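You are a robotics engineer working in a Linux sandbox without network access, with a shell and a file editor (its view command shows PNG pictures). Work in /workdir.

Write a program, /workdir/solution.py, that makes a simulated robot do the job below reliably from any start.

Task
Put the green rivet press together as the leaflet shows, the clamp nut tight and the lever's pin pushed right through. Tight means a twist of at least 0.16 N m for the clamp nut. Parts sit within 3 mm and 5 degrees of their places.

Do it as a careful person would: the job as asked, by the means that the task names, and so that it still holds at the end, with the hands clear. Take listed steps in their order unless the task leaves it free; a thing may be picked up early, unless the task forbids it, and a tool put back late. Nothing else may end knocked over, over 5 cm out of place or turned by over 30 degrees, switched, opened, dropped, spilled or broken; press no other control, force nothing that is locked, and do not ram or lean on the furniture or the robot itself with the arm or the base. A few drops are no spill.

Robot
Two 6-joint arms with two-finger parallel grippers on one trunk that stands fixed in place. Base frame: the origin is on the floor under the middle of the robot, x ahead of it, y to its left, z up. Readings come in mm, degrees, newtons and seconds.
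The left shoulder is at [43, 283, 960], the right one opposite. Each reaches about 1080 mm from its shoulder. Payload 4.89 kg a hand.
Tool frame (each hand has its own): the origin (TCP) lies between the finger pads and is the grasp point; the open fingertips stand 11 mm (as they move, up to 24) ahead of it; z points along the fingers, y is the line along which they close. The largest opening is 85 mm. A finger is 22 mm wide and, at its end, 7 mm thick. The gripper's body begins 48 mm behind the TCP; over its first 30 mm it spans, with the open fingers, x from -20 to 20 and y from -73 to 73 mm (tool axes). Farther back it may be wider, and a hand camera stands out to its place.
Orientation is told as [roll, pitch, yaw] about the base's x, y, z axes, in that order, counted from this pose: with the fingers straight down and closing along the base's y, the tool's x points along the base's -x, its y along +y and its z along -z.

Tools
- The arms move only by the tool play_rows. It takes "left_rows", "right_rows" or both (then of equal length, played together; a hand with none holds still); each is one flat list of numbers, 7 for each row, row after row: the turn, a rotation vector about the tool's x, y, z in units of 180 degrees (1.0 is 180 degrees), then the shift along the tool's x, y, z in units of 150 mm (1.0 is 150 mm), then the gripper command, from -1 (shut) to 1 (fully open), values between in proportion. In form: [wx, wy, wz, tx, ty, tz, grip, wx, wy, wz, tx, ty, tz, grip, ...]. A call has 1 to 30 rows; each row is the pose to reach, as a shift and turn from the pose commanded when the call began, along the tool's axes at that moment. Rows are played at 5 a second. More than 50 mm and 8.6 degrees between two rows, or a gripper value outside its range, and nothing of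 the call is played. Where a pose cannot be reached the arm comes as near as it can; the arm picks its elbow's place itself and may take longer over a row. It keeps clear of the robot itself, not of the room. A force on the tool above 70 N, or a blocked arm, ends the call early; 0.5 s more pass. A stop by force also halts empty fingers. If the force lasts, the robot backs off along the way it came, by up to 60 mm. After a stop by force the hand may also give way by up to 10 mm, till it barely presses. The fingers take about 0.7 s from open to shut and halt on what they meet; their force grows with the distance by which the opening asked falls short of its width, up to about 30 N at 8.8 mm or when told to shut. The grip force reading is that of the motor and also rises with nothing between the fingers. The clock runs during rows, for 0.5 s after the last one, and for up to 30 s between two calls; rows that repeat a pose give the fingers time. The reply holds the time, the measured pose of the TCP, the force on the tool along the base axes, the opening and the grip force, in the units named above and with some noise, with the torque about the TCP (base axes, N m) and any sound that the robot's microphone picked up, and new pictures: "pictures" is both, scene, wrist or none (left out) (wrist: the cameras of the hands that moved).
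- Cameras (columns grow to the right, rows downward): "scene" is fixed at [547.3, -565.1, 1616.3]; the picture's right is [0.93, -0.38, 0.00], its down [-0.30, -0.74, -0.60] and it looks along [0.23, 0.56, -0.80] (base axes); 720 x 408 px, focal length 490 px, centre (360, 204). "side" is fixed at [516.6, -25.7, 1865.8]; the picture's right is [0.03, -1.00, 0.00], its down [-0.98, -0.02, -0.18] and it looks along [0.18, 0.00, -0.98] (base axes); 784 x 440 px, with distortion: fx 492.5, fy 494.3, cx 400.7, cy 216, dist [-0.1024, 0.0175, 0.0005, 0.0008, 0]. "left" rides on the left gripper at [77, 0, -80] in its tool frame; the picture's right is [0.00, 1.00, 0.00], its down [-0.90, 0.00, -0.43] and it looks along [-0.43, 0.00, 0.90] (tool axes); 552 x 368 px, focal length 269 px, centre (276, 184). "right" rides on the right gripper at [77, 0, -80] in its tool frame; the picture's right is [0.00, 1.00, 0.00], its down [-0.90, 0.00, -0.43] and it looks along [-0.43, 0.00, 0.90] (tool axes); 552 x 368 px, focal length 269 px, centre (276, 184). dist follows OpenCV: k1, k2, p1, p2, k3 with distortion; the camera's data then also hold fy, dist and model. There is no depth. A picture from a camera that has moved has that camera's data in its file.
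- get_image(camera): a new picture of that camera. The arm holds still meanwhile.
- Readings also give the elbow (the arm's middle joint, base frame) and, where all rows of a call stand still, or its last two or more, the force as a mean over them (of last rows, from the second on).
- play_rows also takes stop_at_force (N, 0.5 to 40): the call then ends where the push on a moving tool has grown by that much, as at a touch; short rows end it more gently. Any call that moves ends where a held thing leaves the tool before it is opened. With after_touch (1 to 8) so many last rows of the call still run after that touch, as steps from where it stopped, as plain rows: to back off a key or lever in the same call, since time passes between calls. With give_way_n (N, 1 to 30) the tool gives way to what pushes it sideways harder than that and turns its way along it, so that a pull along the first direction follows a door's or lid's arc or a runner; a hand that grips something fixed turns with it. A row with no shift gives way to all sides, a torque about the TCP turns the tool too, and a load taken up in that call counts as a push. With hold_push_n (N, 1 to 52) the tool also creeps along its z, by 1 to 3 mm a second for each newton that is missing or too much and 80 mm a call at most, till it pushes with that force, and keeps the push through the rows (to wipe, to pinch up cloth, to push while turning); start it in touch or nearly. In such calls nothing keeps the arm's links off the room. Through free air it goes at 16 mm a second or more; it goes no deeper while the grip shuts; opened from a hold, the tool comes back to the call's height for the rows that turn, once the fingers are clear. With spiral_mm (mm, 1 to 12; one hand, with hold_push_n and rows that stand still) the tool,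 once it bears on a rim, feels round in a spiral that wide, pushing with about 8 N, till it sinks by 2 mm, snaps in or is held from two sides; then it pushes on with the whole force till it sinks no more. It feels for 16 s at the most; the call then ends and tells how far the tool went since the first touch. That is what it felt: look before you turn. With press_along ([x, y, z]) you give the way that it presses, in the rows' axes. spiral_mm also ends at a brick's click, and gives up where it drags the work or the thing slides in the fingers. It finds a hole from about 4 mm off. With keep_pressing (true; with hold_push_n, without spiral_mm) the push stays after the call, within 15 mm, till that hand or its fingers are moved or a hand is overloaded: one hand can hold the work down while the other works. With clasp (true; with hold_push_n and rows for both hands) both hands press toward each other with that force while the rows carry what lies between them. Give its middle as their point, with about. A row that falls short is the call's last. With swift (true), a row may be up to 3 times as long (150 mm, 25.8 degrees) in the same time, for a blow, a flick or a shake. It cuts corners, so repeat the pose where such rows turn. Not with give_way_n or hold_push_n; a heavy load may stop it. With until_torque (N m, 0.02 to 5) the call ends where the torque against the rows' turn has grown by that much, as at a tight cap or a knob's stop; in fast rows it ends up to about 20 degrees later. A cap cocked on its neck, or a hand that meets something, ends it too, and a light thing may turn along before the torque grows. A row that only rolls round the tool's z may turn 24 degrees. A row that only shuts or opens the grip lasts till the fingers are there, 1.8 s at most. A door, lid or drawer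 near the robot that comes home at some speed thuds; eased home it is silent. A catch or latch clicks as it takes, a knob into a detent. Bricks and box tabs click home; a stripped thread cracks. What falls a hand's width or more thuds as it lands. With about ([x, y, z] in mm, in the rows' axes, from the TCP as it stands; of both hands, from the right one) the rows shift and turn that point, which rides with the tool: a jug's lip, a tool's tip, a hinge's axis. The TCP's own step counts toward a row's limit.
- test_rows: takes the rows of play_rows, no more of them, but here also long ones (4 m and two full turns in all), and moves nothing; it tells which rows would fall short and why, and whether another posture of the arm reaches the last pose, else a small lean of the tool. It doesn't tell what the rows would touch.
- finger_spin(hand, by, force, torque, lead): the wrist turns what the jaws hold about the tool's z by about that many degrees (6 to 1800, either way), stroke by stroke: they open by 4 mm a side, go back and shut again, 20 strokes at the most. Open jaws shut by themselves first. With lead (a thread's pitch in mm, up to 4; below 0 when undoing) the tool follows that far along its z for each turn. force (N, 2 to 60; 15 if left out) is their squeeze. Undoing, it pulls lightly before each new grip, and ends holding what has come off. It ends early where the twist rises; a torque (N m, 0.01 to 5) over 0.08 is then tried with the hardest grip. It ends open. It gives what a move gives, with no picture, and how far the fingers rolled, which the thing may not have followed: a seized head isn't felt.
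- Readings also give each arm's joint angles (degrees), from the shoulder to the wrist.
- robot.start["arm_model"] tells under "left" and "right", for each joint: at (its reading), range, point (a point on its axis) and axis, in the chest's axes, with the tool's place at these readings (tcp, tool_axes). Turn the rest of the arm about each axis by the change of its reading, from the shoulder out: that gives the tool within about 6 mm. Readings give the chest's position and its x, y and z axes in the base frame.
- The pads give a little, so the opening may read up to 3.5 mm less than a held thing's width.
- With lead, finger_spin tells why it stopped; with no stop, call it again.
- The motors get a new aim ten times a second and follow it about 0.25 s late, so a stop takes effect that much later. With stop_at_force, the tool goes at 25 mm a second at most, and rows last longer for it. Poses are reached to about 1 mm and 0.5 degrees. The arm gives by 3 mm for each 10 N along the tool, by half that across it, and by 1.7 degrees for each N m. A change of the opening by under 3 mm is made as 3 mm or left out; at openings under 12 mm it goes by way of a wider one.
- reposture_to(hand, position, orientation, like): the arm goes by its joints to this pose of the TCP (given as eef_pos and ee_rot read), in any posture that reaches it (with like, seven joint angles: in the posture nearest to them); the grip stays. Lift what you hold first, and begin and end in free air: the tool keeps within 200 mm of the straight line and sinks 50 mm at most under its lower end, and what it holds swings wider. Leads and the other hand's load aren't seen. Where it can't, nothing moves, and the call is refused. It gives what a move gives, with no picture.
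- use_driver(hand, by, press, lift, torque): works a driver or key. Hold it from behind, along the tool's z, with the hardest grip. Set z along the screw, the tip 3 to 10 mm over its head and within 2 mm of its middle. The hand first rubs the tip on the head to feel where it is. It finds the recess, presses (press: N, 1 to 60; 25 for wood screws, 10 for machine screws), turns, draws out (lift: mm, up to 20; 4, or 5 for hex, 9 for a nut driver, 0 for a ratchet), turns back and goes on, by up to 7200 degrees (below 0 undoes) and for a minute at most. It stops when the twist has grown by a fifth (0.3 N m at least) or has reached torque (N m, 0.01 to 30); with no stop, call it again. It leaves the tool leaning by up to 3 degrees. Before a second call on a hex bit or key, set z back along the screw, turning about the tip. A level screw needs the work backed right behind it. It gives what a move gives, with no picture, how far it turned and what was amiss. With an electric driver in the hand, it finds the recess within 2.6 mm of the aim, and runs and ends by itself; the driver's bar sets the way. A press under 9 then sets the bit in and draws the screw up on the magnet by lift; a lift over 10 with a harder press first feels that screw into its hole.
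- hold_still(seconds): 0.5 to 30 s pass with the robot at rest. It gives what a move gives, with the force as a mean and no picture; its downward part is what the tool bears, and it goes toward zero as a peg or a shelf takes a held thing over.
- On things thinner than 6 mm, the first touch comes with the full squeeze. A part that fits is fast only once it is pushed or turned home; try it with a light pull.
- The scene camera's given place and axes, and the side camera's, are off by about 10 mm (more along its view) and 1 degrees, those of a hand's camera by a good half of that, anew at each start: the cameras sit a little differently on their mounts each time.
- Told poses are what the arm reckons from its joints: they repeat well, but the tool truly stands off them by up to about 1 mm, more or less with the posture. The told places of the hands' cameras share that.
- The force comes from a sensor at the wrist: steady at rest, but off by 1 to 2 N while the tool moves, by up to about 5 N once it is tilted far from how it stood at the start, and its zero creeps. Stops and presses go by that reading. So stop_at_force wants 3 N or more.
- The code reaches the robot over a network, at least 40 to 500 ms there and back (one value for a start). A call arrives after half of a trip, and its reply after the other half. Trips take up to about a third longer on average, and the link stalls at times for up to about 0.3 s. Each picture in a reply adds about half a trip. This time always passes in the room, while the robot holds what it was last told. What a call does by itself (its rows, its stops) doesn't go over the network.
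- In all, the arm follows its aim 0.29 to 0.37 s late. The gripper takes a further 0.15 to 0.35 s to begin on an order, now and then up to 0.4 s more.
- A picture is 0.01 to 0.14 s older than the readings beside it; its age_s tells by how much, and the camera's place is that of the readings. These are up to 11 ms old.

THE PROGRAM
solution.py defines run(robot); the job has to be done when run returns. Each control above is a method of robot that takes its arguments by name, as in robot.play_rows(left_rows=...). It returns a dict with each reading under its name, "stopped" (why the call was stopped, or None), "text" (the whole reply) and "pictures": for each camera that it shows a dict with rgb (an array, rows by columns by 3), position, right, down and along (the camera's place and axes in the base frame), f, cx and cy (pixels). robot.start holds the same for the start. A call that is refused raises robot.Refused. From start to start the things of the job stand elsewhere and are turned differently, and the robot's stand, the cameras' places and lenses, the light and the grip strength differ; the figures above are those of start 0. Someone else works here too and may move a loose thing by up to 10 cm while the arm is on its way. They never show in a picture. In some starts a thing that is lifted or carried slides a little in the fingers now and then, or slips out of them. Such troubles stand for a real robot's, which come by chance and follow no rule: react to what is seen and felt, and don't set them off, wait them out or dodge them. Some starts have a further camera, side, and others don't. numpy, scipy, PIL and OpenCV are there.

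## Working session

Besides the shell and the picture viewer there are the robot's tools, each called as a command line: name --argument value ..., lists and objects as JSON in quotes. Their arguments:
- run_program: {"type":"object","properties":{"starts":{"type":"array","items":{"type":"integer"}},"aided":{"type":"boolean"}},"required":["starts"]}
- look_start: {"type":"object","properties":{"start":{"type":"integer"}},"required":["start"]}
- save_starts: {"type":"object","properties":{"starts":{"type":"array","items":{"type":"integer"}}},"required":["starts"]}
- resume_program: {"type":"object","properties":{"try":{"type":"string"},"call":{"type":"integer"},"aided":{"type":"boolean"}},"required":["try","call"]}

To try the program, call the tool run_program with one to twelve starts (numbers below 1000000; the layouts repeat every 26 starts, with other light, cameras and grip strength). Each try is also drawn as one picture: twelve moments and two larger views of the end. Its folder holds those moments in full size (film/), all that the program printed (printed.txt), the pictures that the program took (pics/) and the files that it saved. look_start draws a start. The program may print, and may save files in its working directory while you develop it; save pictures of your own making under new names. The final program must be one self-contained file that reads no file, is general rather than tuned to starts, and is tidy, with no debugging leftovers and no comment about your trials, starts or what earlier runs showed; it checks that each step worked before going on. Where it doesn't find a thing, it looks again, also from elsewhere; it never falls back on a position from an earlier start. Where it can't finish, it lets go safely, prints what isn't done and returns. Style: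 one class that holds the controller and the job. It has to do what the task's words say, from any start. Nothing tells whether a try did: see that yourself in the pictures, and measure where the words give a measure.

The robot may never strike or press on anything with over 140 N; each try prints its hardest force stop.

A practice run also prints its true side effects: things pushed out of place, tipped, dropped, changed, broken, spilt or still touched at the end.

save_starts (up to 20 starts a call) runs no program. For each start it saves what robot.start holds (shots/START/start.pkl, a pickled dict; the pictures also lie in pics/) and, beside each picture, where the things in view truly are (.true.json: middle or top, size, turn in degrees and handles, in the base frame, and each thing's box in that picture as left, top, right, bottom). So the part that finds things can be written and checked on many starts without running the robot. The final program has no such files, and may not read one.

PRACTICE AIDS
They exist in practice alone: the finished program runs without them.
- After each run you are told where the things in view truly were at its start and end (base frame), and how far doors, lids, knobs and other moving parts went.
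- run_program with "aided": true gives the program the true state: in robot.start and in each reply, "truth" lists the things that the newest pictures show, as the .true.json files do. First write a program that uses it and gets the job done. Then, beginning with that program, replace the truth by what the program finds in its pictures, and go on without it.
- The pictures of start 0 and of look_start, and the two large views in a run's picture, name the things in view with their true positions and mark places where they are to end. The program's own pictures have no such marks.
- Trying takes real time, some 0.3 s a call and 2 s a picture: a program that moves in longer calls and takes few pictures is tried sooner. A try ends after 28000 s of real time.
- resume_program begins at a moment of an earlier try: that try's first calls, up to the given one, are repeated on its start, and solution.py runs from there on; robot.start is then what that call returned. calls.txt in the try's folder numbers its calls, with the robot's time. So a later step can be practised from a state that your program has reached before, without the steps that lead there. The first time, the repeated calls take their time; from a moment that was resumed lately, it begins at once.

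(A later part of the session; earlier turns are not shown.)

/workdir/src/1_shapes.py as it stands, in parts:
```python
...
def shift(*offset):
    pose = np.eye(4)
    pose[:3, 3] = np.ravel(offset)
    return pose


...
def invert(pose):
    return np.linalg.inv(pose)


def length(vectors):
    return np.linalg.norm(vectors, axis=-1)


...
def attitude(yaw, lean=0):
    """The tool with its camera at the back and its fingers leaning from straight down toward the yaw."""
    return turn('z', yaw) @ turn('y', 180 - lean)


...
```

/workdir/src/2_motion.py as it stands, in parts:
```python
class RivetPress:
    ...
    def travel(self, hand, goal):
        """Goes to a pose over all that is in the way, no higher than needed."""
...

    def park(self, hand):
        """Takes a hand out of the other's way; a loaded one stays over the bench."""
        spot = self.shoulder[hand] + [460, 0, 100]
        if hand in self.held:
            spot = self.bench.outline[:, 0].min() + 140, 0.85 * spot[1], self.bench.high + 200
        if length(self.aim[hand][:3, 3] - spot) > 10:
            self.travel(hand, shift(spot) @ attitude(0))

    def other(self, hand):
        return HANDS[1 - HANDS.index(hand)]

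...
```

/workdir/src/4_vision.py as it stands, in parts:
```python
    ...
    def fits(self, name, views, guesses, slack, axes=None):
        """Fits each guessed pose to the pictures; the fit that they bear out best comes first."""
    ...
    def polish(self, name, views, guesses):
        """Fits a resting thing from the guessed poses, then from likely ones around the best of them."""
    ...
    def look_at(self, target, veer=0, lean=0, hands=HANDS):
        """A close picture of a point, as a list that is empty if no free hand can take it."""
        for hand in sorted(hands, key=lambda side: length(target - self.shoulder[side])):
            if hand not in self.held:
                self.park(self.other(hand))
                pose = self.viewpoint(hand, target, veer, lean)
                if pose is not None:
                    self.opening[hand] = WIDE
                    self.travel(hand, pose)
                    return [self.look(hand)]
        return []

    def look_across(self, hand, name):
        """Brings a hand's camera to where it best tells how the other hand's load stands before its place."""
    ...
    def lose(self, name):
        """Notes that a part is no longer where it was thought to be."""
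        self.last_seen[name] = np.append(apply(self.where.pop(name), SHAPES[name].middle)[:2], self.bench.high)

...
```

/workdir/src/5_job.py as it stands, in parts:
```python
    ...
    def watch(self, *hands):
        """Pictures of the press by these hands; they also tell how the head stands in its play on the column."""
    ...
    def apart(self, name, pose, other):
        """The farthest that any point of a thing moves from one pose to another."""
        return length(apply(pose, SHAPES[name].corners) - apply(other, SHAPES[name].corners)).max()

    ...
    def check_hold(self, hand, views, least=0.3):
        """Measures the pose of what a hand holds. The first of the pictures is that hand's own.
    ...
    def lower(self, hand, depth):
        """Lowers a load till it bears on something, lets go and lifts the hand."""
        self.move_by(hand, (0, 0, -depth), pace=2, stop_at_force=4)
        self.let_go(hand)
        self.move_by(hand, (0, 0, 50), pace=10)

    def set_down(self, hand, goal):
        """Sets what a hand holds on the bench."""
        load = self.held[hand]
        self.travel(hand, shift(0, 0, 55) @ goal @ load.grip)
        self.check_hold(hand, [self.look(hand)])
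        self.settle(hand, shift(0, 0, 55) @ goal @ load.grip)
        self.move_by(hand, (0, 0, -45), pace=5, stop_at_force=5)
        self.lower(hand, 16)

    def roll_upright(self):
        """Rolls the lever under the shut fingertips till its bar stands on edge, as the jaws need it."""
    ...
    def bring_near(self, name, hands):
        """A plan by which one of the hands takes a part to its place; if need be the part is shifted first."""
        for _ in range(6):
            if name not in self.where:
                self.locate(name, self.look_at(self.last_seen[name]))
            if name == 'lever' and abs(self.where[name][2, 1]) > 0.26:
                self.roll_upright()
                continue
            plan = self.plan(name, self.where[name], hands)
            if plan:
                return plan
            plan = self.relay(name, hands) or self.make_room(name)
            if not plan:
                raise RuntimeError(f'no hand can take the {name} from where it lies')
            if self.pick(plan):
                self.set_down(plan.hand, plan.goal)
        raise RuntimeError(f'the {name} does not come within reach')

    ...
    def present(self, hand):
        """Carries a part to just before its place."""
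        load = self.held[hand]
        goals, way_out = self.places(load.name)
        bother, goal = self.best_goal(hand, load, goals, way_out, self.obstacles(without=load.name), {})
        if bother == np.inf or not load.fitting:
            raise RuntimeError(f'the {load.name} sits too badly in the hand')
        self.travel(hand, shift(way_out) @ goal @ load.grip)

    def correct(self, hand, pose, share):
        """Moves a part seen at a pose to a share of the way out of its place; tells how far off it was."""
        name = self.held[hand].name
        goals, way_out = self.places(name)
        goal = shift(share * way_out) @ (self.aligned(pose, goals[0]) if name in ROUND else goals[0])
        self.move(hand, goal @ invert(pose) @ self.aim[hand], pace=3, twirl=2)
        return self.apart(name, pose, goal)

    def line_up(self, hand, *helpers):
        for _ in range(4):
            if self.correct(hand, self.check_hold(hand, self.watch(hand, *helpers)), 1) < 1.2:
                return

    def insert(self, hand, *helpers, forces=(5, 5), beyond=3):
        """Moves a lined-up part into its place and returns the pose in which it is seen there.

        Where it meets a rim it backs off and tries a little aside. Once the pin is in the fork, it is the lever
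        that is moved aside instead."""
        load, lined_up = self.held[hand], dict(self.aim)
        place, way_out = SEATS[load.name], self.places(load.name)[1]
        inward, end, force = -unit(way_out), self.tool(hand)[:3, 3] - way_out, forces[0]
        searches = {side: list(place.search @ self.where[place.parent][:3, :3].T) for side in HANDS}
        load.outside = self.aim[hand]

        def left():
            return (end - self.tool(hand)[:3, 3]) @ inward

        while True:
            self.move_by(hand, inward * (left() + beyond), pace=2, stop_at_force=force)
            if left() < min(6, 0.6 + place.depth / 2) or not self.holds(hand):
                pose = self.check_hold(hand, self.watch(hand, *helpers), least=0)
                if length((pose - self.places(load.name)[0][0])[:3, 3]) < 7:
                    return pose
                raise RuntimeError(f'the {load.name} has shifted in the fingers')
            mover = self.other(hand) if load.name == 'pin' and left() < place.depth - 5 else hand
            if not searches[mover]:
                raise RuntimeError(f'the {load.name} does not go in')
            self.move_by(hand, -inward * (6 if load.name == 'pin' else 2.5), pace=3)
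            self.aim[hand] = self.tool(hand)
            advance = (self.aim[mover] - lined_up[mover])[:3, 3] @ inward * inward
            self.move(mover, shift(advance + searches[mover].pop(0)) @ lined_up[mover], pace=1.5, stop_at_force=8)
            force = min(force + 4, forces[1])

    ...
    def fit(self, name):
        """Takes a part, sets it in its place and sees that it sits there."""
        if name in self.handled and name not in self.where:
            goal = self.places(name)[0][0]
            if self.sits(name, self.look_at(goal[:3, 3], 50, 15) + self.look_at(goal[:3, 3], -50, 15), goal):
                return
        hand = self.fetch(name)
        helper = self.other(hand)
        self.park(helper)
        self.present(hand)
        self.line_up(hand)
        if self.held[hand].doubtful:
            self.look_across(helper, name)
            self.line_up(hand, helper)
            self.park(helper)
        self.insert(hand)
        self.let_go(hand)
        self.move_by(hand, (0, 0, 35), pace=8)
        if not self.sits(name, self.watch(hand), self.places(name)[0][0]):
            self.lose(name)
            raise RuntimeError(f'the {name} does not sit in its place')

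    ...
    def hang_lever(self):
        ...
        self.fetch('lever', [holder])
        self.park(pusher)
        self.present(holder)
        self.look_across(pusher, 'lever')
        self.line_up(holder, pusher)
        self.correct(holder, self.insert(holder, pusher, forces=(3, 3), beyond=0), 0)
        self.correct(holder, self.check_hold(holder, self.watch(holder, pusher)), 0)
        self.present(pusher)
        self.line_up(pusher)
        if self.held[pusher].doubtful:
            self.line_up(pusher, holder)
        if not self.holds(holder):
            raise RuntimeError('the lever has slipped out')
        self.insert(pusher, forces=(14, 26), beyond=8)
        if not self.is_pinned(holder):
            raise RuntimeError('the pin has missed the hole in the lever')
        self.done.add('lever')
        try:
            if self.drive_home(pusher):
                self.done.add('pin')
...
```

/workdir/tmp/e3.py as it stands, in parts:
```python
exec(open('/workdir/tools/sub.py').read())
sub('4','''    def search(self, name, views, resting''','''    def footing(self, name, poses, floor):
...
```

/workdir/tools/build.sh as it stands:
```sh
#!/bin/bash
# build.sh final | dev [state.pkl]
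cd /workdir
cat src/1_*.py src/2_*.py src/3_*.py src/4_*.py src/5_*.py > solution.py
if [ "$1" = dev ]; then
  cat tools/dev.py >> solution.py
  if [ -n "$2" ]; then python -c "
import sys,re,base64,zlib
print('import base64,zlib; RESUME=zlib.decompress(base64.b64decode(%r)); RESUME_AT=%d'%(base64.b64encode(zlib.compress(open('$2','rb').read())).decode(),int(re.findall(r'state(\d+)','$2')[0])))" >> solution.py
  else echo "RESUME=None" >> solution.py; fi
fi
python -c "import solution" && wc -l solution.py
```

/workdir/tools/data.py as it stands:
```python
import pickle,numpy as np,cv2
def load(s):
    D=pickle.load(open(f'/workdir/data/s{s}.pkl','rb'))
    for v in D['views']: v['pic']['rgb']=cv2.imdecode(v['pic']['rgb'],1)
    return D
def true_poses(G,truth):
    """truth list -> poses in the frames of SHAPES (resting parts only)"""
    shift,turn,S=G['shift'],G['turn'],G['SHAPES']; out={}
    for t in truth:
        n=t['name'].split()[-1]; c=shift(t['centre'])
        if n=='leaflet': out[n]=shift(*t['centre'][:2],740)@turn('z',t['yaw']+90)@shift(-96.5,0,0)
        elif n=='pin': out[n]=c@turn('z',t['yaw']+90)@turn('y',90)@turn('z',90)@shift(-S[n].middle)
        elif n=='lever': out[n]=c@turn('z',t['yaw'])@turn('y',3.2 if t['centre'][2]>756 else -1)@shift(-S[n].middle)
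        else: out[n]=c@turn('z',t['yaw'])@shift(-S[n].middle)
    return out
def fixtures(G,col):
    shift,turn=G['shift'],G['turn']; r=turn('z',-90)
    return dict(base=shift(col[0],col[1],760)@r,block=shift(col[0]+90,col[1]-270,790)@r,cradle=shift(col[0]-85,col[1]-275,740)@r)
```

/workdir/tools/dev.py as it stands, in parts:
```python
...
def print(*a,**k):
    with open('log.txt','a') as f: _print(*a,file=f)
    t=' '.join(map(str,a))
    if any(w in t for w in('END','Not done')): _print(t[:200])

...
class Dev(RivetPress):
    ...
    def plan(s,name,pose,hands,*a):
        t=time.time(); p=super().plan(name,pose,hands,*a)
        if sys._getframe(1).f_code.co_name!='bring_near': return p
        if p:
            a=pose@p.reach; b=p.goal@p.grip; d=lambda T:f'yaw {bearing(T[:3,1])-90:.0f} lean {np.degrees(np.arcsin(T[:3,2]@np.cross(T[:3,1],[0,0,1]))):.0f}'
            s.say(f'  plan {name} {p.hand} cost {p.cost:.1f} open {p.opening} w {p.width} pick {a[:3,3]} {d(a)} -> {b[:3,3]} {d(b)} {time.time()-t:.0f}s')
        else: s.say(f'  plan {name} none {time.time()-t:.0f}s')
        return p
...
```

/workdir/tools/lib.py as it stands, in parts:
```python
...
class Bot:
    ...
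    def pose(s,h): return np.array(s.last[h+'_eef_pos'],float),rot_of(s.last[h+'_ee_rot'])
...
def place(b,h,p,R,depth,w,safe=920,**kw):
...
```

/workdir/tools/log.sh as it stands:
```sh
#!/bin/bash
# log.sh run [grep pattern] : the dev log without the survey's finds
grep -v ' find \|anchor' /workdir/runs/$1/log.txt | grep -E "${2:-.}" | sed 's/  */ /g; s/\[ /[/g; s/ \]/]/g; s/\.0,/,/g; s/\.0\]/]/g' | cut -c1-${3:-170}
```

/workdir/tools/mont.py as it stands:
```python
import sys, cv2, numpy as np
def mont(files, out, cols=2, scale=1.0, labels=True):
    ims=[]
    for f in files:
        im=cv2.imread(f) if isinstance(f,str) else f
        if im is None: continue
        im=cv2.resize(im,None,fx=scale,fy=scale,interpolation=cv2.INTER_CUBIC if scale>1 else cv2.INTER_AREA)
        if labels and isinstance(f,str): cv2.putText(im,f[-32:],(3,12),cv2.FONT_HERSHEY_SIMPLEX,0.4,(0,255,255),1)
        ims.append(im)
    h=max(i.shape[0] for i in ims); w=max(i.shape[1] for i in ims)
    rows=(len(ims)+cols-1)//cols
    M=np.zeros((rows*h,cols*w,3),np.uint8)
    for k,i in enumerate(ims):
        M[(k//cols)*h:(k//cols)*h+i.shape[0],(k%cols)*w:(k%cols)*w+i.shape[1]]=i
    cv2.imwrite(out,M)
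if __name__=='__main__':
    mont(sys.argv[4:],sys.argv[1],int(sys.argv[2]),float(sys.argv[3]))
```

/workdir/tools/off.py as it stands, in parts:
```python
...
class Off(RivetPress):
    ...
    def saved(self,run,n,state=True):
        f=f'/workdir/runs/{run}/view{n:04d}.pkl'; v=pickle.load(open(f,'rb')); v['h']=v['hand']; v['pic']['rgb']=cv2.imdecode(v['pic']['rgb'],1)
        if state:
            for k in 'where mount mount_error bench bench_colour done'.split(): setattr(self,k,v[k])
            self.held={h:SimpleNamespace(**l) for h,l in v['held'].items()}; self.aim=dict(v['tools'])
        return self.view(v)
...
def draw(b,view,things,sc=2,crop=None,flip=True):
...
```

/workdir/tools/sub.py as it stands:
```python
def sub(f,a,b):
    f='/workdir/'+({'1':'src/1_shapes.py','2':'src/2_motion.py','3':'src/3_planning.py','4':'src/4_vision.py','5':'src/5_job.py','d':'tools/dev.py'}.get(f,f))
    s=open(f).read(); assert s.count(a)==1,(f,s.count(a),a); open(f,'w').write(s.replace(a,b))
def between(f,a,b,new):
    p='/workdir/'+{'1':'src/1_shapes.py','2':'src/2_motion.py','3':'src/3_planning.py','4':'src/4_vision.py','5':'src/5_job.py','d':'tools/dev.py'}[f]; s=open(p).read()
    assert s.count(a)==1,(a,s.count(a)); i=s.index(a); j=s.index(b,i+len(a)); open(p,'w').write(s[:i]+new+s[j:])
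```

```bash
cd /workdir; tools/build.sh dev runs/031_start1/state0424.pkl; cat tmp/t2.py; tools/log.sh 031_start1 '.' 160 | grep -A22 'STEP fit ram' | head -40
```

```text
1698 solution.py
exec(open('/workdir/tools/off.py').read())
CAL=pickle.load(open('data/cal.pkl','rb'))
for s in map(int,sys.argv[1:]) if sys.argv[1:] else range(20):
    D=load(s); b=Off(); b.where['base'],b.mount_error,b.bench=CAL[s]
    A=[b.view(v) for v in D['views']]; cal=[v for v in A if v.tag=='cal']; V=A[:4]+cal[2::5]
    P={**fixtures(G,D['col']),**true_poses(G,[t for v in D['views'][::-1] for t in v['truth']])}; t0=time.time(); line=f'{s:2d}'
    b.where['leaflet']=P['leaflet']
    for n in 'head lever collar guard spring nut die ram pin block cradle'.split():
        V+=[v for v in A if v.tag==n]
        f=b.find(n,V) if n in SEATS else b.find_fixture(n,V)
        b.where[n]=f.pose; m=SHAPES[n].middle; e=length((apply(f.pose,m)-apply(P[n],m)))
        ax=2 if n=='pin' else 0; a=0 if n in ROUND and n!='pin' else wrap(bearing(f.pose[:3,ax])-bearing(P[n][:3,ax]))
        if n in('cradle',): a=(a+90)%180-90
        line+=f" {n[:3]} {f.colour*100:.0f}/{f.support*100:.0f}"+(f" **{e:.0f},{a:.0f}" if e>2.5 or abs(a)>3 else '')
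    print(line,f'{time.time()-t0:.0f}s',flush=True)
[424 1202s] STEP fit ram cpu 221
[424 1202s] plan ram right cost 2.4 open 46 w 28 pick [814.9 -293.5 845.1] yaw 0 lean 10 -> [839.2 -53.2 902.7] yaw 75 lean 10 8s
[428 1218s] polish ram col 0.73 sup 0.84 err [0.4 -0.3 0.2] true [818, -293, 787] yaw -124 tilt 0
[431 1224s] polish ram col 0.78 sup 0.86 err [0.8 -0.4 0.2] true [818, -293, 787] yaw -124 tilt 0
[437 1235s] hold ram gap 27.6 shift [-0.2 -0.1 -0.1] turn [0.1 0. -0.] sup 0.82 err [0.6 0.7 0.3] true [818, -294, 832] yaw -124 tilt 0
 STOP 438 stopped in row 13 (right hand): the held thing left the tool; the commanded pose is now the measured one
[438 1239s] TROUBLE RuntimeError('the right hand was stopped on its way') ['logged', 'fit', 'present', 'travel']
ram: the right hand was stopped on its way
[438 1239s] LOSE ram err [11.7 135.3 121.2] true [818, -294, 832] yaw -124 tilt 0
[449 1264s] sits ram False [-0.6 0. 1.8] sup 0.43 col 0.03 err [61.4 120. 96.7] true [778, -170, 750] yaw -151 tilt 84
[454 1272s] refind ram [756.8 -197.5 770.6] up 0.1 views 1 col 0.48 sup 0.47 err [-21.2 -27.5 20.6] 4s
[457 1280s] refind ram [776.5 -171.6 750.6] up 0.1 views 2 col 0.38 sup 0.48 err [-1.5 -1.6 0.6] 6s
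[460 1292s] refind ram [761.7 -177.7 750.7] up 0.1 views 3 col 0.36 sup 0.45 err [-16.3 -7.7 0.7] 9s
[463 1307s] refind ram [761.1 -204.6 750.6] up 0.1 views 4 col 0.21 sup 0.52 err [-16.9 -34.6 0.6] 9s
[463 1307s] plan ram right cost 6.7 open 46 w 28 pick [760.3 -145.6 772.6] yaw -89 lean 45 -> [839.9 -66.8 905.6] yaw -90 lean -40 1s
[466 1324s] polish ram col 0.17 sup 0.40 err [-25. -24.6 0.6] true [778, -170, 750] yaw -151 tilt 84
[466 1324s] LOSE ram err [-16.9 -34.6 0.6] true [778, -170, 750] yaw -151 tilt 84
[470 1335s] refind ram [763.1 -173.8 750.6] up 0.1 views 1 col 0.58 sup 0.44 err [-14.9 -3.8 0.6] 3s
[473 1342s] refind ram [761.8 -180.2 750.7] up 0.1 views 2 col 0.61 sup 0.57 err [-16.2 -10.2 0.7] 6s
[473 1342s] plan ram right cost 5.5 open 46 w 28 pick [760.1 -128.9 772.8] yaw -88 lean 30 -> [844.4 -67. 898.] yaw -75 lean -55 1s
[476 1358s] polish ram col 0.19 sup 0.52 err [-23.6 -22.4 0.6] true [778, -170, 750] yaw -151 tilt 84
[476 1358s] plan ram right cost 4.8 open 46 w 28 pick [755.1 -141. 772.8] yaw -91 lean 30 -> [844.3 -67. 898.] yaw -76 lean -55 1s
[479 1363s] polish ram col 0.20 sup 0.48 err [-25.3 -27.1 0.6] true [778, -170, 750] yaw -151 tilt 84
```

resume_program --try "runs/031_start1" --call 424 --aided true

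```text
start 1: the program ran to its end; ended at 2142 s after 343 calls; force stops 0; side effects: none; picture: runs/034_start1/film.png
truly, at the start (base frame, mm): brass rivet die middle [930.0, -220.0, 793.0], turned -90.0 degrees; die guard middle [762.0, 192.0, 749.0], turned -65.0 degrees; column collar middle [1058.0, 261.0, 770.0], turned 147.0 degrees; press head middle [992.0, 64.0, 786.0], turned 127.0 degrees; return spring middle [876.0, 168.0, 755.0], turned 89.0 degrees; press ram middle [818.0, -293.0, 787.0], turned -124.0 degrees; press lever middle [755.0, -260.0, 758.0], turned -90.0 degrees; pivot pin middle [989.0, -311.0, 748.0], turned -67.0 degrees; clamp nut middle [948.0, 332.0, 748.0], turned -11.0 degrees
truly, at the end (base frame, mm): brass rivet die middle [840.0, -50.0, 763.0], turned -90.0 degrees; die guard middle [839.0, -49.0, 769.0], turned -112.0 degrees; column collar middle [839.0, 50.0, 790.0], turned 89.0 degrees; press head middle [840.0, 11.0, 866.0], turned -91.0 degrees; return spring middle [838.0, -50.0, 864.0], turned 178.0 degrees; press ram middle [838.0, -49.0, 844.0], turned 174.0 degrees; press lever middle [668.0, 268.0, 751.0], turned -91.0 degrees; pivot pin middle [699.0, 0.0, 748.0], turned 90.0 degrees; clamp nut middle [840.0, 50.0, 858.0], turned -49.0 degrees
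Not done: lever, pin, straightening
[767 2142s] END cpu 186
```

```bash
cd /workdir; tools/log.sh 034_start1 '.' 190 | grep -v ' head ' | head -150
```

```text
[425 1203s] STEP fit ram cpu 1
[425 1203s] plan ram right cost 2.4 open 46 w 28 pick [814.9 -293.5 845.1] yaw 0 lean 10 -> [839.2 -53.2 902.7] yaw 75 lean 10 14s
[428 1224s] polish ram col 0.75 sup 0.85 err [0.2 -0.1 0.2] true [818, -293, 787] yaw -124 tilt 0
[431 1229s] polish ram col 0.77 sup 0.86 err [0.3 -0.2 0.2] true [818, -293, 787] yaw -124 tilt 0
[438 1242s] hold ram gap 27.6 shift [-0.8 0.1 -0.3] turn [-0.1 0. 0.] sup 0.85 err [0.5 0.4 0.] true [818, -294, 832] yaw -124 tilt 0
 STOP 439 stopped in row 13 (right hand): the held thing left the tool; the commanded pose is now the measured one
[439 1246s] TROUBLE RuntimeError('the right hand was stopped on its way') ['logged', 'fit', 'present', 'travel']
ram: the right hand was stopped on its way
[439 1246s] LOSE ram err [12.2 134.9 120.6] true [818, -294, 832] yaw -124 tilt 0
[450 1271s] sits ram False [-0.4 0.3 2.2] sup 0.35 col 0.05 err [55.6 74.3 97.1] true [784, -124, 750] yaw -88 tilt 84
[453 1276s] refind ram [783.7 -126. 750.6] up 0.1 views 1 col 0.40 sup 0.54 err [-0.3 -2. 0.6] 6s
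[456 1286s] refind ram [752.8 -170.5 770.7] up 0.1 views 2 col 0.51 sup 0.51 err [-31.2 -46.5 20.7] 8s
[459 1300s] refind ram [783.8 -126. 750.8] up 0.1 views 3 col 0.44 sup 0.61 err [-0.2 -2. 0.8] 11s
[459 1300s] plan ram none 0s
[459 1300s] RELAY ram none 2s
[459 1300s] RELAY lever left cost 4.2 open 28 w 10 pick [754.9 -235.3 780.7] yaw -90 lean 30 -> [730.2 295.9 771.5] yaw -90 lean 34 3s
[465 1334s] polish lever col 0.74 sup 0.80 err [-0.6 4.6 0.7] true [755, -261, 758] yaw -90 tilt 3
[468 1340s] polish lever col 0.65 sup 0.67 err [-0.6 4.6 0.7] true [755, -261, 758] yaw -90 tilt 3
[474 1351s] hold lever gap 10.1 shift [0.1 -0.1 0.2] turn [-0. 0.4 0.2] sup 0.55 err [-0.5 4.1 1.3] true [754, -260, 802] yaw -90 tilt 4
 STOP 475 stopped in row 30 (left hand): the held thing left the tool; the commanded pose is now the measured one
[475 1360s] TROUBLE RuntimeError('the left hand was stopped on its way') ['fetch', 'bring_near', 'set_down', 'travel']
ram: the left hand was stopped on its way
[475 1360s] LOSE lever err [-23.9 530.4 4.4] true [754, -260, 802] yaw -90 tilt 4
[478 1368s] plan ram right cost 4.8 open 37 w 28 pick [732.7 -131. 772.9] yaw 6 lean 30 -> [844.4 -67. 898.] yaw -75 lean -55 1s
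[483 1386s] polish ram col 0.33 sup 0.50 err [1.2 -1.5 0.7] true [784, -124, 750] yaw -88 tilt 84
[486 1392s] polish ram col 0.30 sup 0.69 err [1.9 0.3 0.8] true [784, -124, 750] yaw -88 tilt 84
 STOP 490 stopped in row 7 (right hand): the held thing left the tool; the commanded pose is now the measured one
[492 1402s] TROUBLE RuntimeError('the ram has slipped out') ['fetch', 'pick', 'check_hold', 'check_hold']
ram: the ram has slipped out
[492 1402s] LOSE ram err [-0.9 -3.9 45.5] true [787, -120, 750] yaw -91 tilt 84
[503 1428s] sits ram False [-0.6 0.4 1.8] sup 0.43 col 0.03 err [52.4 70.4 96.7] true [787, -120, 750] yaw -91 tilt 84
[506 1433s] refind ram [787.6 -121.9 750.6] up 0.1 views 1 col 0.41 sup 0.54 err [0.6 -1.9 0.6] 5s
[509 1442s] refind ram [787.5 -121.8 750.6] up 0.1 views 2 col 0.44 sup 0.57 err [0.5 -1.8 0.6] 13s
[509 1442s] plan ram right cost 4.0 open 46 w 28 pick [736.1 -122.6 772.8] yaw 1 lean 30 -> [844.4 -67. 898.] yaw -75 lean -55 1s
[513 1461s] polish ram col 0.31 sup 0.73 err [1.2 0.4 0.6] true [787, -120, 750] yaw -91 tilt 84
[518 1469s] polish ram col 0.26 sup 0.76 err [1.9 0.7 0.7] true [787, -120, 750] yaw -91 tilt 84
[526 1483s] hold ram gap 27.6 shift [2.3 -0.1 1.4] turn [0. 4.5 0.] sup 0.69 DOUBT err [1.2 0.1 0.8] true [787, -120, 792] yaw -92 tilt 80
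[530 1495s] hold ram gap 26.8 shift [0.1 -0.3 -0.] turn [0. -0. 0.] sup 0.59 DOUBT err [4.9 -13.8 -1.1] true [836, -39, 934] yaw 175 tilt 13
[531 1498s] correct ram 6.25 [-0.5 -2.6 -1.] [4.7 1.2 0.]
[532 1498s] hold ram gap 26.8 shift [-0.5 0.1 -0.2] turn [0. 0. 0.] sup 0.52 DOUBT err [4.1 -10.9 -1.5] true [836, -40, 934] yaw 175 tilt 14
[533 1501s] correct ram 1.13 [-0.3 0.5 1.] [-0.2 -0. -0.]
[537 1512s] ACROSS ram [730.3, -50.6, 987.9] [-0.6, -55.2, 0.2] 9s
[539 1512s] hold ram gap 26.8 shift [7.4 0. 7.5] turn [0. 12.7 0.] sup 0.73 err [1.1 -0.6 0.9] true [836, -40, 935] yaw 175 tilt 13
[540 1518s] correct ram 21.07 [-0.2 1.2 2.4] [-12. -3.4 -0.]
[542 1518s] hold ram gap 26.8 shift [-0. 0. -0.4] turn [0. 0. 0.] sup 0.74 err [1.6 -0.9 1.5] true [838, -50, 932] yaw 174 tilt 1
[543 1522s] correct ram 0.89 [0.9 -0.1 -0.2] [-0. 0.3 0.]
[550 1544s] hold ram gap 26.8 shift [-5.9 -0. -5.7] turn [0. -11. 0.] sup 0.59 DOUBT err [3.4 -7.8 1.7] true [839, -50, 844] yaw 174 tilt 1
[550 1544s] push ram 1.0 [1.1, -2.3, 1.9]
[550 1544s] TROUBLE RuntimeError('the ram has shifted in the fingers') ['logged', 'fit', 'insert', 'insert']
ram: the ram has shifted in the fingers
[558 1564s] hold ram gap 26.8 shift [-7.5 -0.3 -6.6] turn [0. -13.2 0.] sup 0.46 DOUBT err [3.3 -10.3 -0.7] true [837, -42, 933] yaw 175 tilt 11
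[559 1567s] correct ram 4.10 [-0.9 -0.4 0.2] [2.1 0.8 0.]
[560 1567s] hold ram gap 26.8 shift [-3. 0. -2.7] turn [0. -6.1 0.] sup 0.55 DOUBT err [2. -4.5 0.5] true [836, -41, 934] yaw 175 tilt 13
[561 1570s] correct ram 11.30 [-0.3 1.4 1.5] [-7. -1.6 -0.]
[562 1570s] hold ram gap 26.8 shift [-7.5 -0. -5.7] turn [0. -12.5 0.] sup 0.61 DOUBT err [3. -9.5 -0.5] true [837, -46, 933] yaw 174 tilt 7
[563 1574s] correct ram 9.88 [0. -1.3 -0.9] [6.1 1.4 0.]
[564 1574s] hold ram gap 26.8 shift [-2.7 0. -2.8] turn [0. -5.9 0.] sup 0.64 DOUBT err [2.5 -4. 0.2] true [835, -42, 935] yaw 175 tilt 13
[565 1577s] correct ram 10.68 [0. 1.3 0.4] [-6.4 -1.6 -0.]
[568 1586s] ACROSS ram [818.3, 25.8, 1012] [0, -39.8, -74.9] 8s
[570 1586s] hold ram gap 26.8 shift [-0.2 -1. 0.2] turn [0. -0. 0.] sup 0.52 err [-0.1 -0.8 0.9] true [837, -47, 932] yaw 174 tilt 6
[571 1590s] correct ram 8.34 [-0.5 1.9 1.8] [-5.5 -1.8 -0.]
[573 1590s] hold ram gap 26.8 shift [-0.1 -0.1 0.2] turn [0. -0. 0.] sup 0.59 err [-0. -0.4 1.2] true [838, -50, 932] yaw 174 tilt 1
[574 1595s] correct ram 0.90 [0.3 -0.8 -0.4] [0. 0.1 0.]
[579 1613s] hold ram gap 26.8 shift [5. 0.2 -7.] turn [0. 0. 0.] sup 0.27 DOUBT err [-0.1 -1.5 9.5] true [839, -49, 844] yaw 174 tilt 0
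[579 1613s] push ram 1.5 [1.8, -2.5, 1.9]
[579 1613s] TROUBLE RuntimeError('the ram has shifted in the fingers') ['logged', 'fit', 'insert', 'insert']
ram: the ram has shifted in the fingers
[587 1633s] hold ram gap 26.8 shift [-11.5 0.4 10.3] turn [0. -6.1 0.] sup 0.55 DOUBT err [0.8 -1.1 -14.9] true [839, -50, 924] yaw 174 tilt 1
[588 1637s] correct ram 26.27 [0.5 -7.4 22.1] [6.1 1.5 0.]
[589 1637s] hold ram gap 26.8 shift [-19.1 0.4 10.5] turn [-0. -12.2 -0.] sup 0.61 DOUBT err [1.9 -4.4 -20.4] true [838, -51, 948] yaw 174 tilt 6
[590 1641s] correct ram 11.51 [0.4 -3.3 3.3] [6. 1.4 0.]
[591 1641s] hold ram gap 26.8 shift [-21.8 0.4 11.6] turn [0. -16.9 0.] sup 0.55 DOUBT err [1.8 -3.4 -23.9] true [837, -48, 954] yaw 174 tilt 12
[592 1644s] correct ram 5.64 [1.6 -4.9 1.1] [4.3 1.1 0.]
[593 1644s] hold ram gap 26.8 shift [-11.9 0. -13.6] turn [0. -22.2 0.] sup 0.52 DOUBT err [4.4 -17. -1.8] true [838, -50, 957] yaw 174 tilt 16
[594 1648s] correct ram 31.00 [-1.7 11.9 -23.4] [5.3 1.5 0.]
[597 1657s] ACROSS ram [729.5, -50.2, 987.5] [0.1, -54.9, -0.3] 8s
[599 1657s] hold ram gap 26.4 shift [-5. 0.7 -4.4] turn [0. -9.5 0.] sup 0.71 err [0.4 -0.7 0.6] true [837, -39, 935] yaw 174 tilt 13
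[600 1663s] correct ram 21.86 [-1. 0.2 3.6] [-12.4 -3.1 -0.]
[602 1663s] hold ram gap 26.4 shift [0.2 -0.1 -0.4] turn [0.1 -0.1 0.1] sup 0.74 err [0.4 -0.8 1.2] true [839, -50, 933] yaw 174 tilt 0
[603 1667s] correct ram 0.99 [0. -0.5 -0.9] [0.4 -0.1 -0.]
[608 1686s] hold ram gap 26.4 shift [0.1 0.2 -0.] turn [0. -0. 0.] sup 0.68 err [-0.3 -0.5 1.2] true [839, -49, 844] yaw 174 tilt 0
[608 1686s] push ram 1.1 [2.1, -2.3, 2.1]
[611 1692s] sits ram True [-0.8 2. 0.9] sup 0.58 col 0.70 err [0.4 1.1 1.2] true [838, -49, 844] yaw 174 tilt 1
[612 1694s] STEP hang_lever cpu 92
[619 1712s] refind lever [729.2 266.7 751.5] up 0.9 views 1 col 0.80 sup 0.65 err [1.2 -0.3 0.5] 16s
[623 1730s] refind lever [727.8 266.8 751.4] up 1.0 views 2 col 0.88 sup 0.68 err [-0.2 -0.2 0.4] 32s
[623 1730s] plan lever right cost 1.9 open 28 w 10 pick [727.3 250.6 771.4] yaw 89 lean 30 -> [837.9 -131.3 928.5] yaw 89 lean 27 0s
[623 1730s] plan pin none 0s
[623 1730s] RELAY pin right cost 6.4 open 26 w 8 pick [994.8 -309.7 770.] yaw 21 lean 15 -> [706.2 0. 770.1] yaw -0 lean 15 2s
[629 1777s] polish pin col 0.50 sup 0.74 err [0.1 -0.3 -0.1] true [989, -311, 748] yaw -67 tilt 90
[633 1784s] polish pin col 0.50 sup 0.71 err [0.3 -0.3 -0.] true [989, -311, 748] yaw -67 tilt 90
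[640 1796s] hold pin gap 8.0 shift [-0.1 0. -0.] turn [0. -0. 0.] sup 0.78 err [0.4 -0. 0.9] true [989, -311, 792] yaw -67 tilt 90
[645 1808s] hold pin gap 8.0 shift [0.5 0.1 0.7] turn [0. -0. 0.] sup 0.83 err [0.1 0.6 1.2] true [700, -1, 801] yaw -90 tilt 88
[650 1820s] plan pin left cost 4.0 open 36 w 18 pick [678.1 -0.4 771.4] yaw 0 lean 15 -> [807.1 -13.1 923.7] yaw -1 lean 15 2s
[657 1842s] polish pin col 0.37 sup 0.67 err [-1.3 0. 1.2] true [700, -1, 748] yaw -90 tilt 90
[660 1847s] polish pin col 0.36 sup 0.72 err [-1.2 0.2 1.1] true [700, -1, 748] yaw -90 tilt 90
[666 1858s] hold pin gap 18.1 shift [0. 0.3 0.2] turn [0. 0. 0.] sup 0.56 err [-1.6 -0.1 1.1] true [700, -1, 793] yaw -89 tilt 90
[666 1858s] plan lever right cost 1.9 open 28 w 10 pick [727.3 250.6 771.4] yaw 89 lean 30 -> [837.9 -131.3 928.5] yaw 89 lean 27 0s
[675 1883s] polish lever col 0.41 sup 0.80 err [0.1 0. 0.7] true [728, 267, 751] yaw -91 tilt 9
[679 1890s] polish lever col 0.39 sup 0.81 err [-0. -0.9 0.9] true [728, 267, 751] yaw -91 tilt 9
[686 1904s] hold lever gap 10.1 shift [0.7 -0. 0.3] turn [0. -0.5 0.2] sup 0.79 err [-0.3 -0.3 0.] true [728, 266, 796] yaw -91 tilt 4
[686 1904s] TROUBLE RuntimeError('there is no free way for the right hand') ['logged', 'hang_lever', 'present', 'travel']
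lever: there is no free way for the right hand
[690 1915s] TROUBLE RuntimeError('there is no free way for the right hand') ['logged', 'hang_lever', 'present', 'travel']
lever: there is no free way for the right hand
[694 1925s] TROUBLE RuntimeError('there is no free way for the right hand') ['logged', 'hang_lever', 'present', 'travel']
lever: there is no free way for the right hand
[701 1957s] LOSE pin err [-0.9 0.6 -124.1] true [777, 357, 911] yaw -89 tilt 74
[708 1970s] hold lever gap 10.1 shift [-0.1 0.2 -0.1] turn [0. 1.8 -0.] sup 0.74 DOUBT err [-0.2 0.6 1.5] true [727, 266, 806] yaw -90 tilt 6
[714 1984s] plan lever right cost 1.5 open 28 w 10 pick [727.6 250.8 780.5] yaw 89 lean 30 -> [837.9 -131.6 928.3] yaw 89 lean 28 0s
[722 2006s] refind pin [757.7 388.6 747.9] up 0.0 views 1 col 0.32 sup 0.64 err [-0.3 -0.4 -0.1] 5s
[727 2017s] refind pin [757.7 388.5 748.] up -0.0 views 2 col 0.37 sup 0.68 err [-0.3 -0.5 -0.] 8s
[727 2017s] plan pin none 0s
[727 2017s] RELAY pin left cost 4.8 open 26 w 8 pick [765.4 391.3 769.9] yaw 20 lean 10 -> [708.3 -0. 769.9] yaw 0 lean 10 2s
[730 2032s] polish pin col 0.52 sup 0.64 err [-0.6 -0.6 -0.1] true [758, 389, 748] yaw 112 tilt 90
[734 2039s] polish pin col 0.35 sup 0.60 err [-0.2 -0.4 -0.2] true [758, 389, 748] yaw 112 tilt 90
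[740 2050s] hold pin gap 8.0 shift [-1. 0.2 0.] turn [-0. -0. 0.] sup 0.51 err [-0.4 0.1 -1.3] true [758, 389, 794] yaw 110 tilt 92
[744 2059s] hold pin gap 8.0 shift [-1. 0.2 0.] turn [0. -0. 0.] sup 0.53 err [0.3 -0.4 -0.2] true [699, 0, 803] yaw 90 tilt 92
[749 2073s] plan pin none 0s
[749 2073s] RELAY pin none 3s
[749 2073s] TROUBLE RuntimeError('no hand can take the pin from where it lies') ['logged', 'hang_lever', 'fetch', 'bring_near']
lever: no hand can take the pin from where it lies
[751 2082s] plan lever right cost 1.5 open 28 w 10 pick [727.6 250.8 780.5] yaw 89 lean 30 -> [837.9 -131.6 928.3] yaw 89 lean 28 0s
[751 2082s] plan pin none 0s
[751 2082s] RELAY pin none 3s
[751 2082s] TROUBLE RuntimeError('no hand can take the pin from where it lies') ['logged', 'hang_lever', 'fetch', 'bring_near']
lever: no hand can take the pin from where it lies
[753 2091s] plan lever right cost 1.5 open 28 w 10 pick [727.6 250.8 780.5] yaw 89 lean 30 -> [837.9 -131.6 928.3] yaw 89 lean 28 0s
[753 2091s] plan pin none 0s
[753 2091s] RELAY pin none 3s
[753 2091s] TROUBLE RuntimeError('no hand can take the pin from where it lies') ['logged', 'hang_lever', 'fetch', 'bring_near']
lever: no hand can take the pin from where it lies
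[755 2100s] plan lever right cost 1.5 open 28 w 10 pick [727.6 250.8 780.5] yaw 89 lean 30 -> [837.9 -131.6 928.3] yaw 89 lean 28 0s
[755 2100s] plan pin none 0s
[755 2100s] RELAY pin none 3s
[755 2100s] TROUBLE RuntimeError('no hand can take the pin from where it lies') ['logged', 'hang_lever', 'fetch', 'bring_near']
lever: no hand can take the pin from where it lies
[757 2109s] plan lever right cost 1.5 open 28 w 10 pick [727.6 250.8 780.5] yaw 89 lean 30 -> [837.9 -131.6 928.3] yaw 89 lean 28 0s
[757 2109s] plan pin none 0s
[757 2109s] RELAY pin none 3s
[757 2109s] TROUBLE RuntimeError('no hand can take the pin from where it lies') ['logged', 'hang_lever', 'fetch', 'bring_near']
lever: no hand can take the pin from where it lies
[759 2118s] plan lever right cost 1.5 open 28 w 10 pick [727.6 250.8 780.5] yaw 89 lean 30 -> [837.9 -131.6 928.3] yaw 89 lean 28 0s
[759 2118s] plan pin none 0s
[759 2118s] RELAY pin none 3s
[759 2118s] TROUBLE RuntimeError('no hand can take the pin from where it lies') ['logged', 'hang_lever', 'fetch', 'bring_near']
lever: no hand can take the pin from where it lies
Not done: lever, pin, straightening
[767 2142s] END cpu 186
```

```bash
cd /workdir; export OMP_NUM_THREADS=1 OPENBLAS_NUM_THREADS=1; grep -n 'find lever' runs/031_start1/log.txt | cut -c1-200; cat > tmp/t41.py <<'EOF'
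exec(open('/workdir/tools/off.py').read())
b=Off(); ims=[]
for n in (465,468):
    v=b.saved('034_start1',n); T=b.where['lever']
    f=b.polish('lever',[v],[T]); U=shift(0,-4.6,0)@f.pose
    g=b.fits('lever',[v],[U],(15,15,.5,25,.7,15))[0]; h=b.fits('lever',[v],[U],[.1]*6)[0]
    print(n,f.support,f.colour,'| true start',g.support,g.colour,g.pose[:3,3]-f.pose[:3,3],'| fixed',h.support,h.colour)
    ims+= [draw(b,v,{'lever':f.pose},1.4,flip=False),draw(b,v,{'lever':U},1.4,flip=False)]
mont(ims,'/workdir/tmp/m.png',2)
v=b.saved('034_start1',744); T=b.where['pin']; print(T); b.held={}
for dz in (-55,-56,-57,-58,-60):
    P=shift(0,0,dz)@T; b.where['pin']=P; p=b.plan('pin',P,['left']); print(dz,P[2,3],p and p.cost)
EOF
python tmp/t41.py
```

```text
7:[64 169s]   find lever [ 754.4 -259.6  757.5] up 1.0 views 10 col 0.86 sup 0.73 err [-0.6  0.4 -0.5] 25s
8:[70 216s]   find lever [ 754.8 -259.6  758.7] up 1.0 views 11 col 0.86 sup 0.67 err [-0.2  0.4  0.7] 33s
465 0.8072407045009784 0.7361903354908307 | true start 0.7862803368003959 0.7371580075358912 [-0.1 -0.1  0.2] | fixed 0.6525532061912658 0.7260834180108677
468 0.6735084060169384 0.6382357043765124 | true start 0.663287264351094 0.6303562615466227 [-0.3 -2.  -0.3] | fixed 0.616843227277006 0.6103146229110575
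[[  0.    0.    1.  696.8]
 [  1.    0.   -0.   -0.3]
 [ -0.    1.   -0.  802.7]
 [  0.    0.    0.    1. ]]
-55 747.6730083875929 4.395878404442385
-56 746.6730083875929 5.032096616453206
-57 745.6730083875929 5.783652940954976
-58 744.6730083875929 6.82896348548862
-60 742.6730083875929 None
```

View /workdir/tmp/m.png

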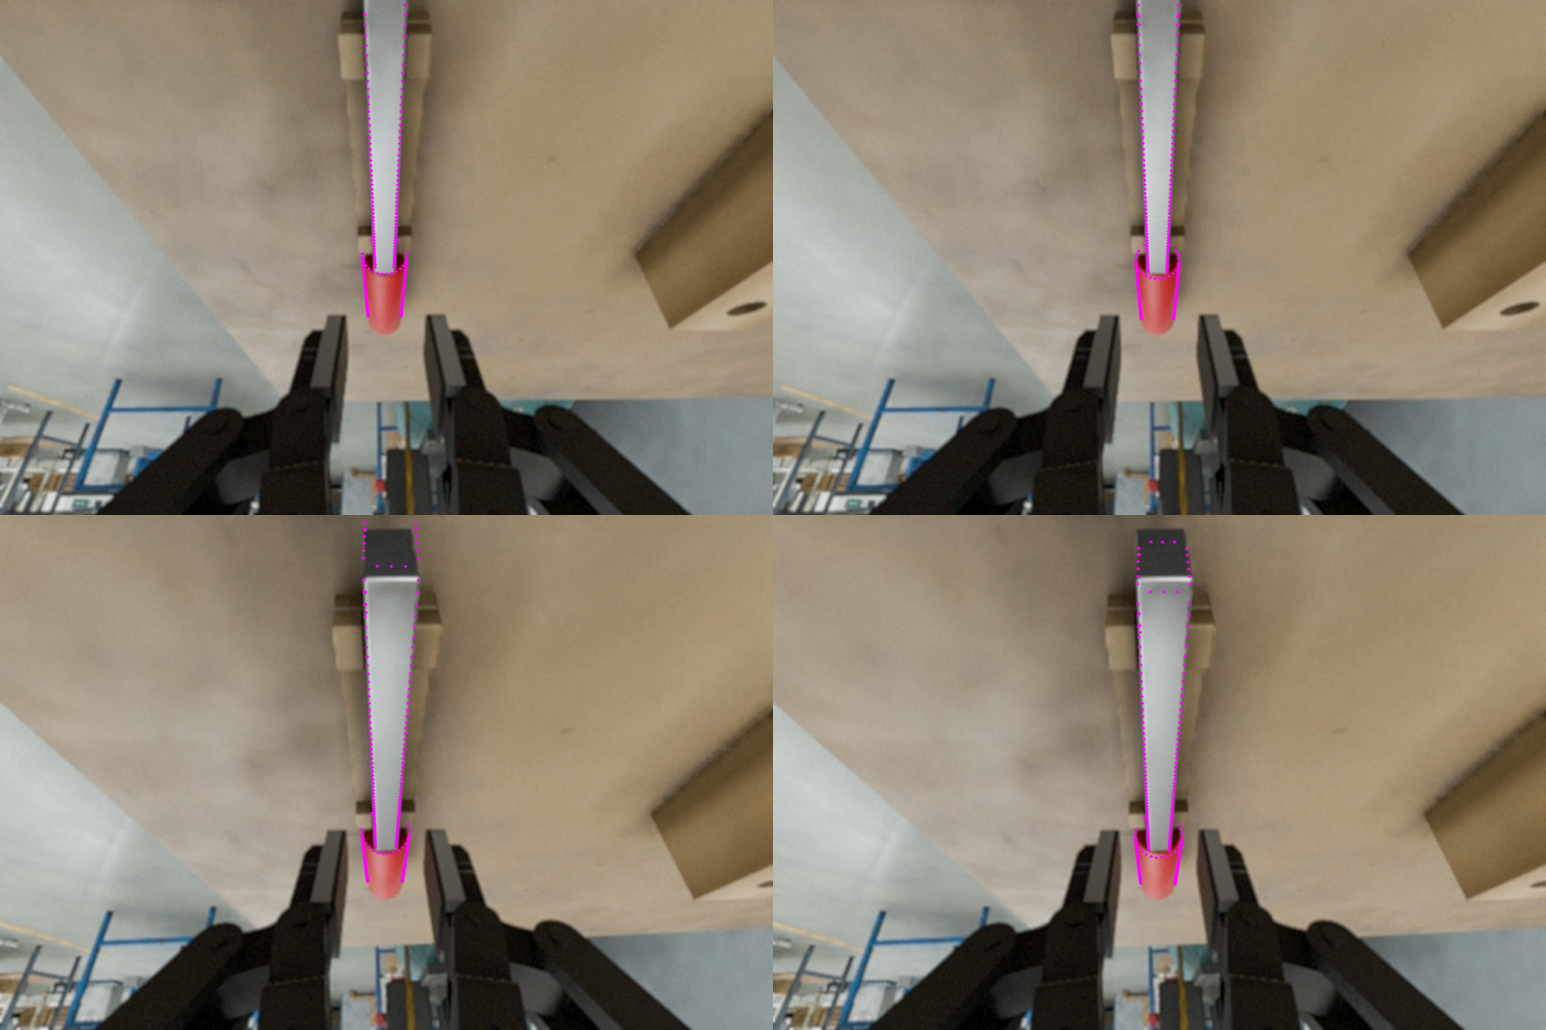

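```bash
cd /workdir; export OMP_NUM_THREADS=1 OPENBLAS_NUM_THREADS=1; cat > tmp/e4.py <<'EOF'
exec(open('/workdir/tools/sub.py').read())
between('2','    def park(self, hand):','    def other(self',
'''    def park(self, hand, *work):
        """Takes a hand out of the way of the other and of its work; a loaded one stays over the bench."""
        spot, side = self.shoulder[hand] + [460, 0, 100], np.sign(self.shoulder[hand][1])
        if hand in self.held:
            busy = max(side * pose[1, 3] for pose in (self.aim[self.other(hand)], *work))
            spot = self.bench.outline[:, 0].min() + 140, side * np.clip(busy + 300, 355, 560), self.bench.high + 200
        if length(self.aim[hand][:3, 3] - spot) > 10:
            self.travel(hand, shift(spot) @ attitude(0))

''')
sub('5','''        self.park(self.other(hand))
        self.opening[hand] = plan.opening
''','''        self.park(self.other(hand), self.where[name], plan.goal)
        self.opening[hand] = plan.opening
''')
sub('5','''        self.lower(hand, 16)
''','''        self.lower(hand, 16)
        self.where[load.name] = goal
''')
sub('5','''                self.park(self.other(hand))
                self.set_down(hand, load.origin)
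''','''                self.park(self.other(hand), load.origin)
                self.set_down(hand, load.origin)
''')
sub('5','''            if not plan:
                raise RuntimeError(f'no hand can take''','''            if not plan:
                self.lose(name)
                raise RuntimeError(f'no hand can take''')
sub('5','''        """Carries a part to just before its place."""''','''        """Carries a part to just before its place; higher, if it is in doubt how it sits in the hand."""''')
sub('5','''        self.travel(hand, shift(way_out) @ goal @ load.grip)
''','''        doubt = load.doubtful * min(30, self.apart(load.name, invert(load.grip), invert(load.trusted)))
        self.travel(hand, shift(way_out + (0, 0, doubt)) @ goal @ load.grip)
''')
between('5','    def line_up(self','    def insert(self',
'''    def line_up(self, hand, *helpers):
        """Sets a part right before its place; False if that takes a second camera."""
        for _ in range(4):
            pose = self.check_hold(hand, self.watch(hand, *helpers))
            if self.held[hand].doubtful or self.correct(hand, pose, 1) < 1.2:
                break
        return not self.held[hand].doubtful

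''')
sub('5','''        self.line_up(hand)
        if self.held[hand].doubtful:
            self.look_across(helper, name)
            self.line_up(hand, helper)
            self.park(helper)
        self.insert(hand)
''','''        if self.line_up(hand):
            self.insert(hand)
        else:
            self.look_across(helper, name)
            self.line_up(hand, helper)
            self.insert(hand, helper)
            self.park(helper)
''')
sub('5','''        self.line_up(pusher)
        if self.held[pusher].doubtful:
            self.line_up(pusher, holder)
''','''        if not self.line_up(pusher):
            self.line_up(pusher, holder)
''')
EOF
python tmp/e4.py; cat tmp/t35.py
```

```text
import pickle,numpy as np
R=sum((pickle.load(open(f'/workdir/tmp/riv{k}.pkl','rb')) for k in(1,2)),[])
for name in 'die guard collar head nut spring ram lever pin'.split():
  for two in(0,1):
    rs=[r for r in R if r['name']==name and r['two']==two]
    if not rs: continue
    line=f"{name:6s} {two} n={len(rs):3d} sup {np.percentile([r['true'][0] for r in rs],[0,10,50]).round(2)} col {np.percentile([r['true'][1] for r in rs],[0,50]).round(2)}"
    for k in (0,1):
        g=np.array([max([f[0]+k*f[1] for f in r['A']+r['B'] if f[2]>4] or [0])-r['true'][0]-k*r['true'][1] for r in rs])
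        line+=f' | gain{k} {np.percentile(g,[50,90,100]).round(2)}'
    print(line)
```

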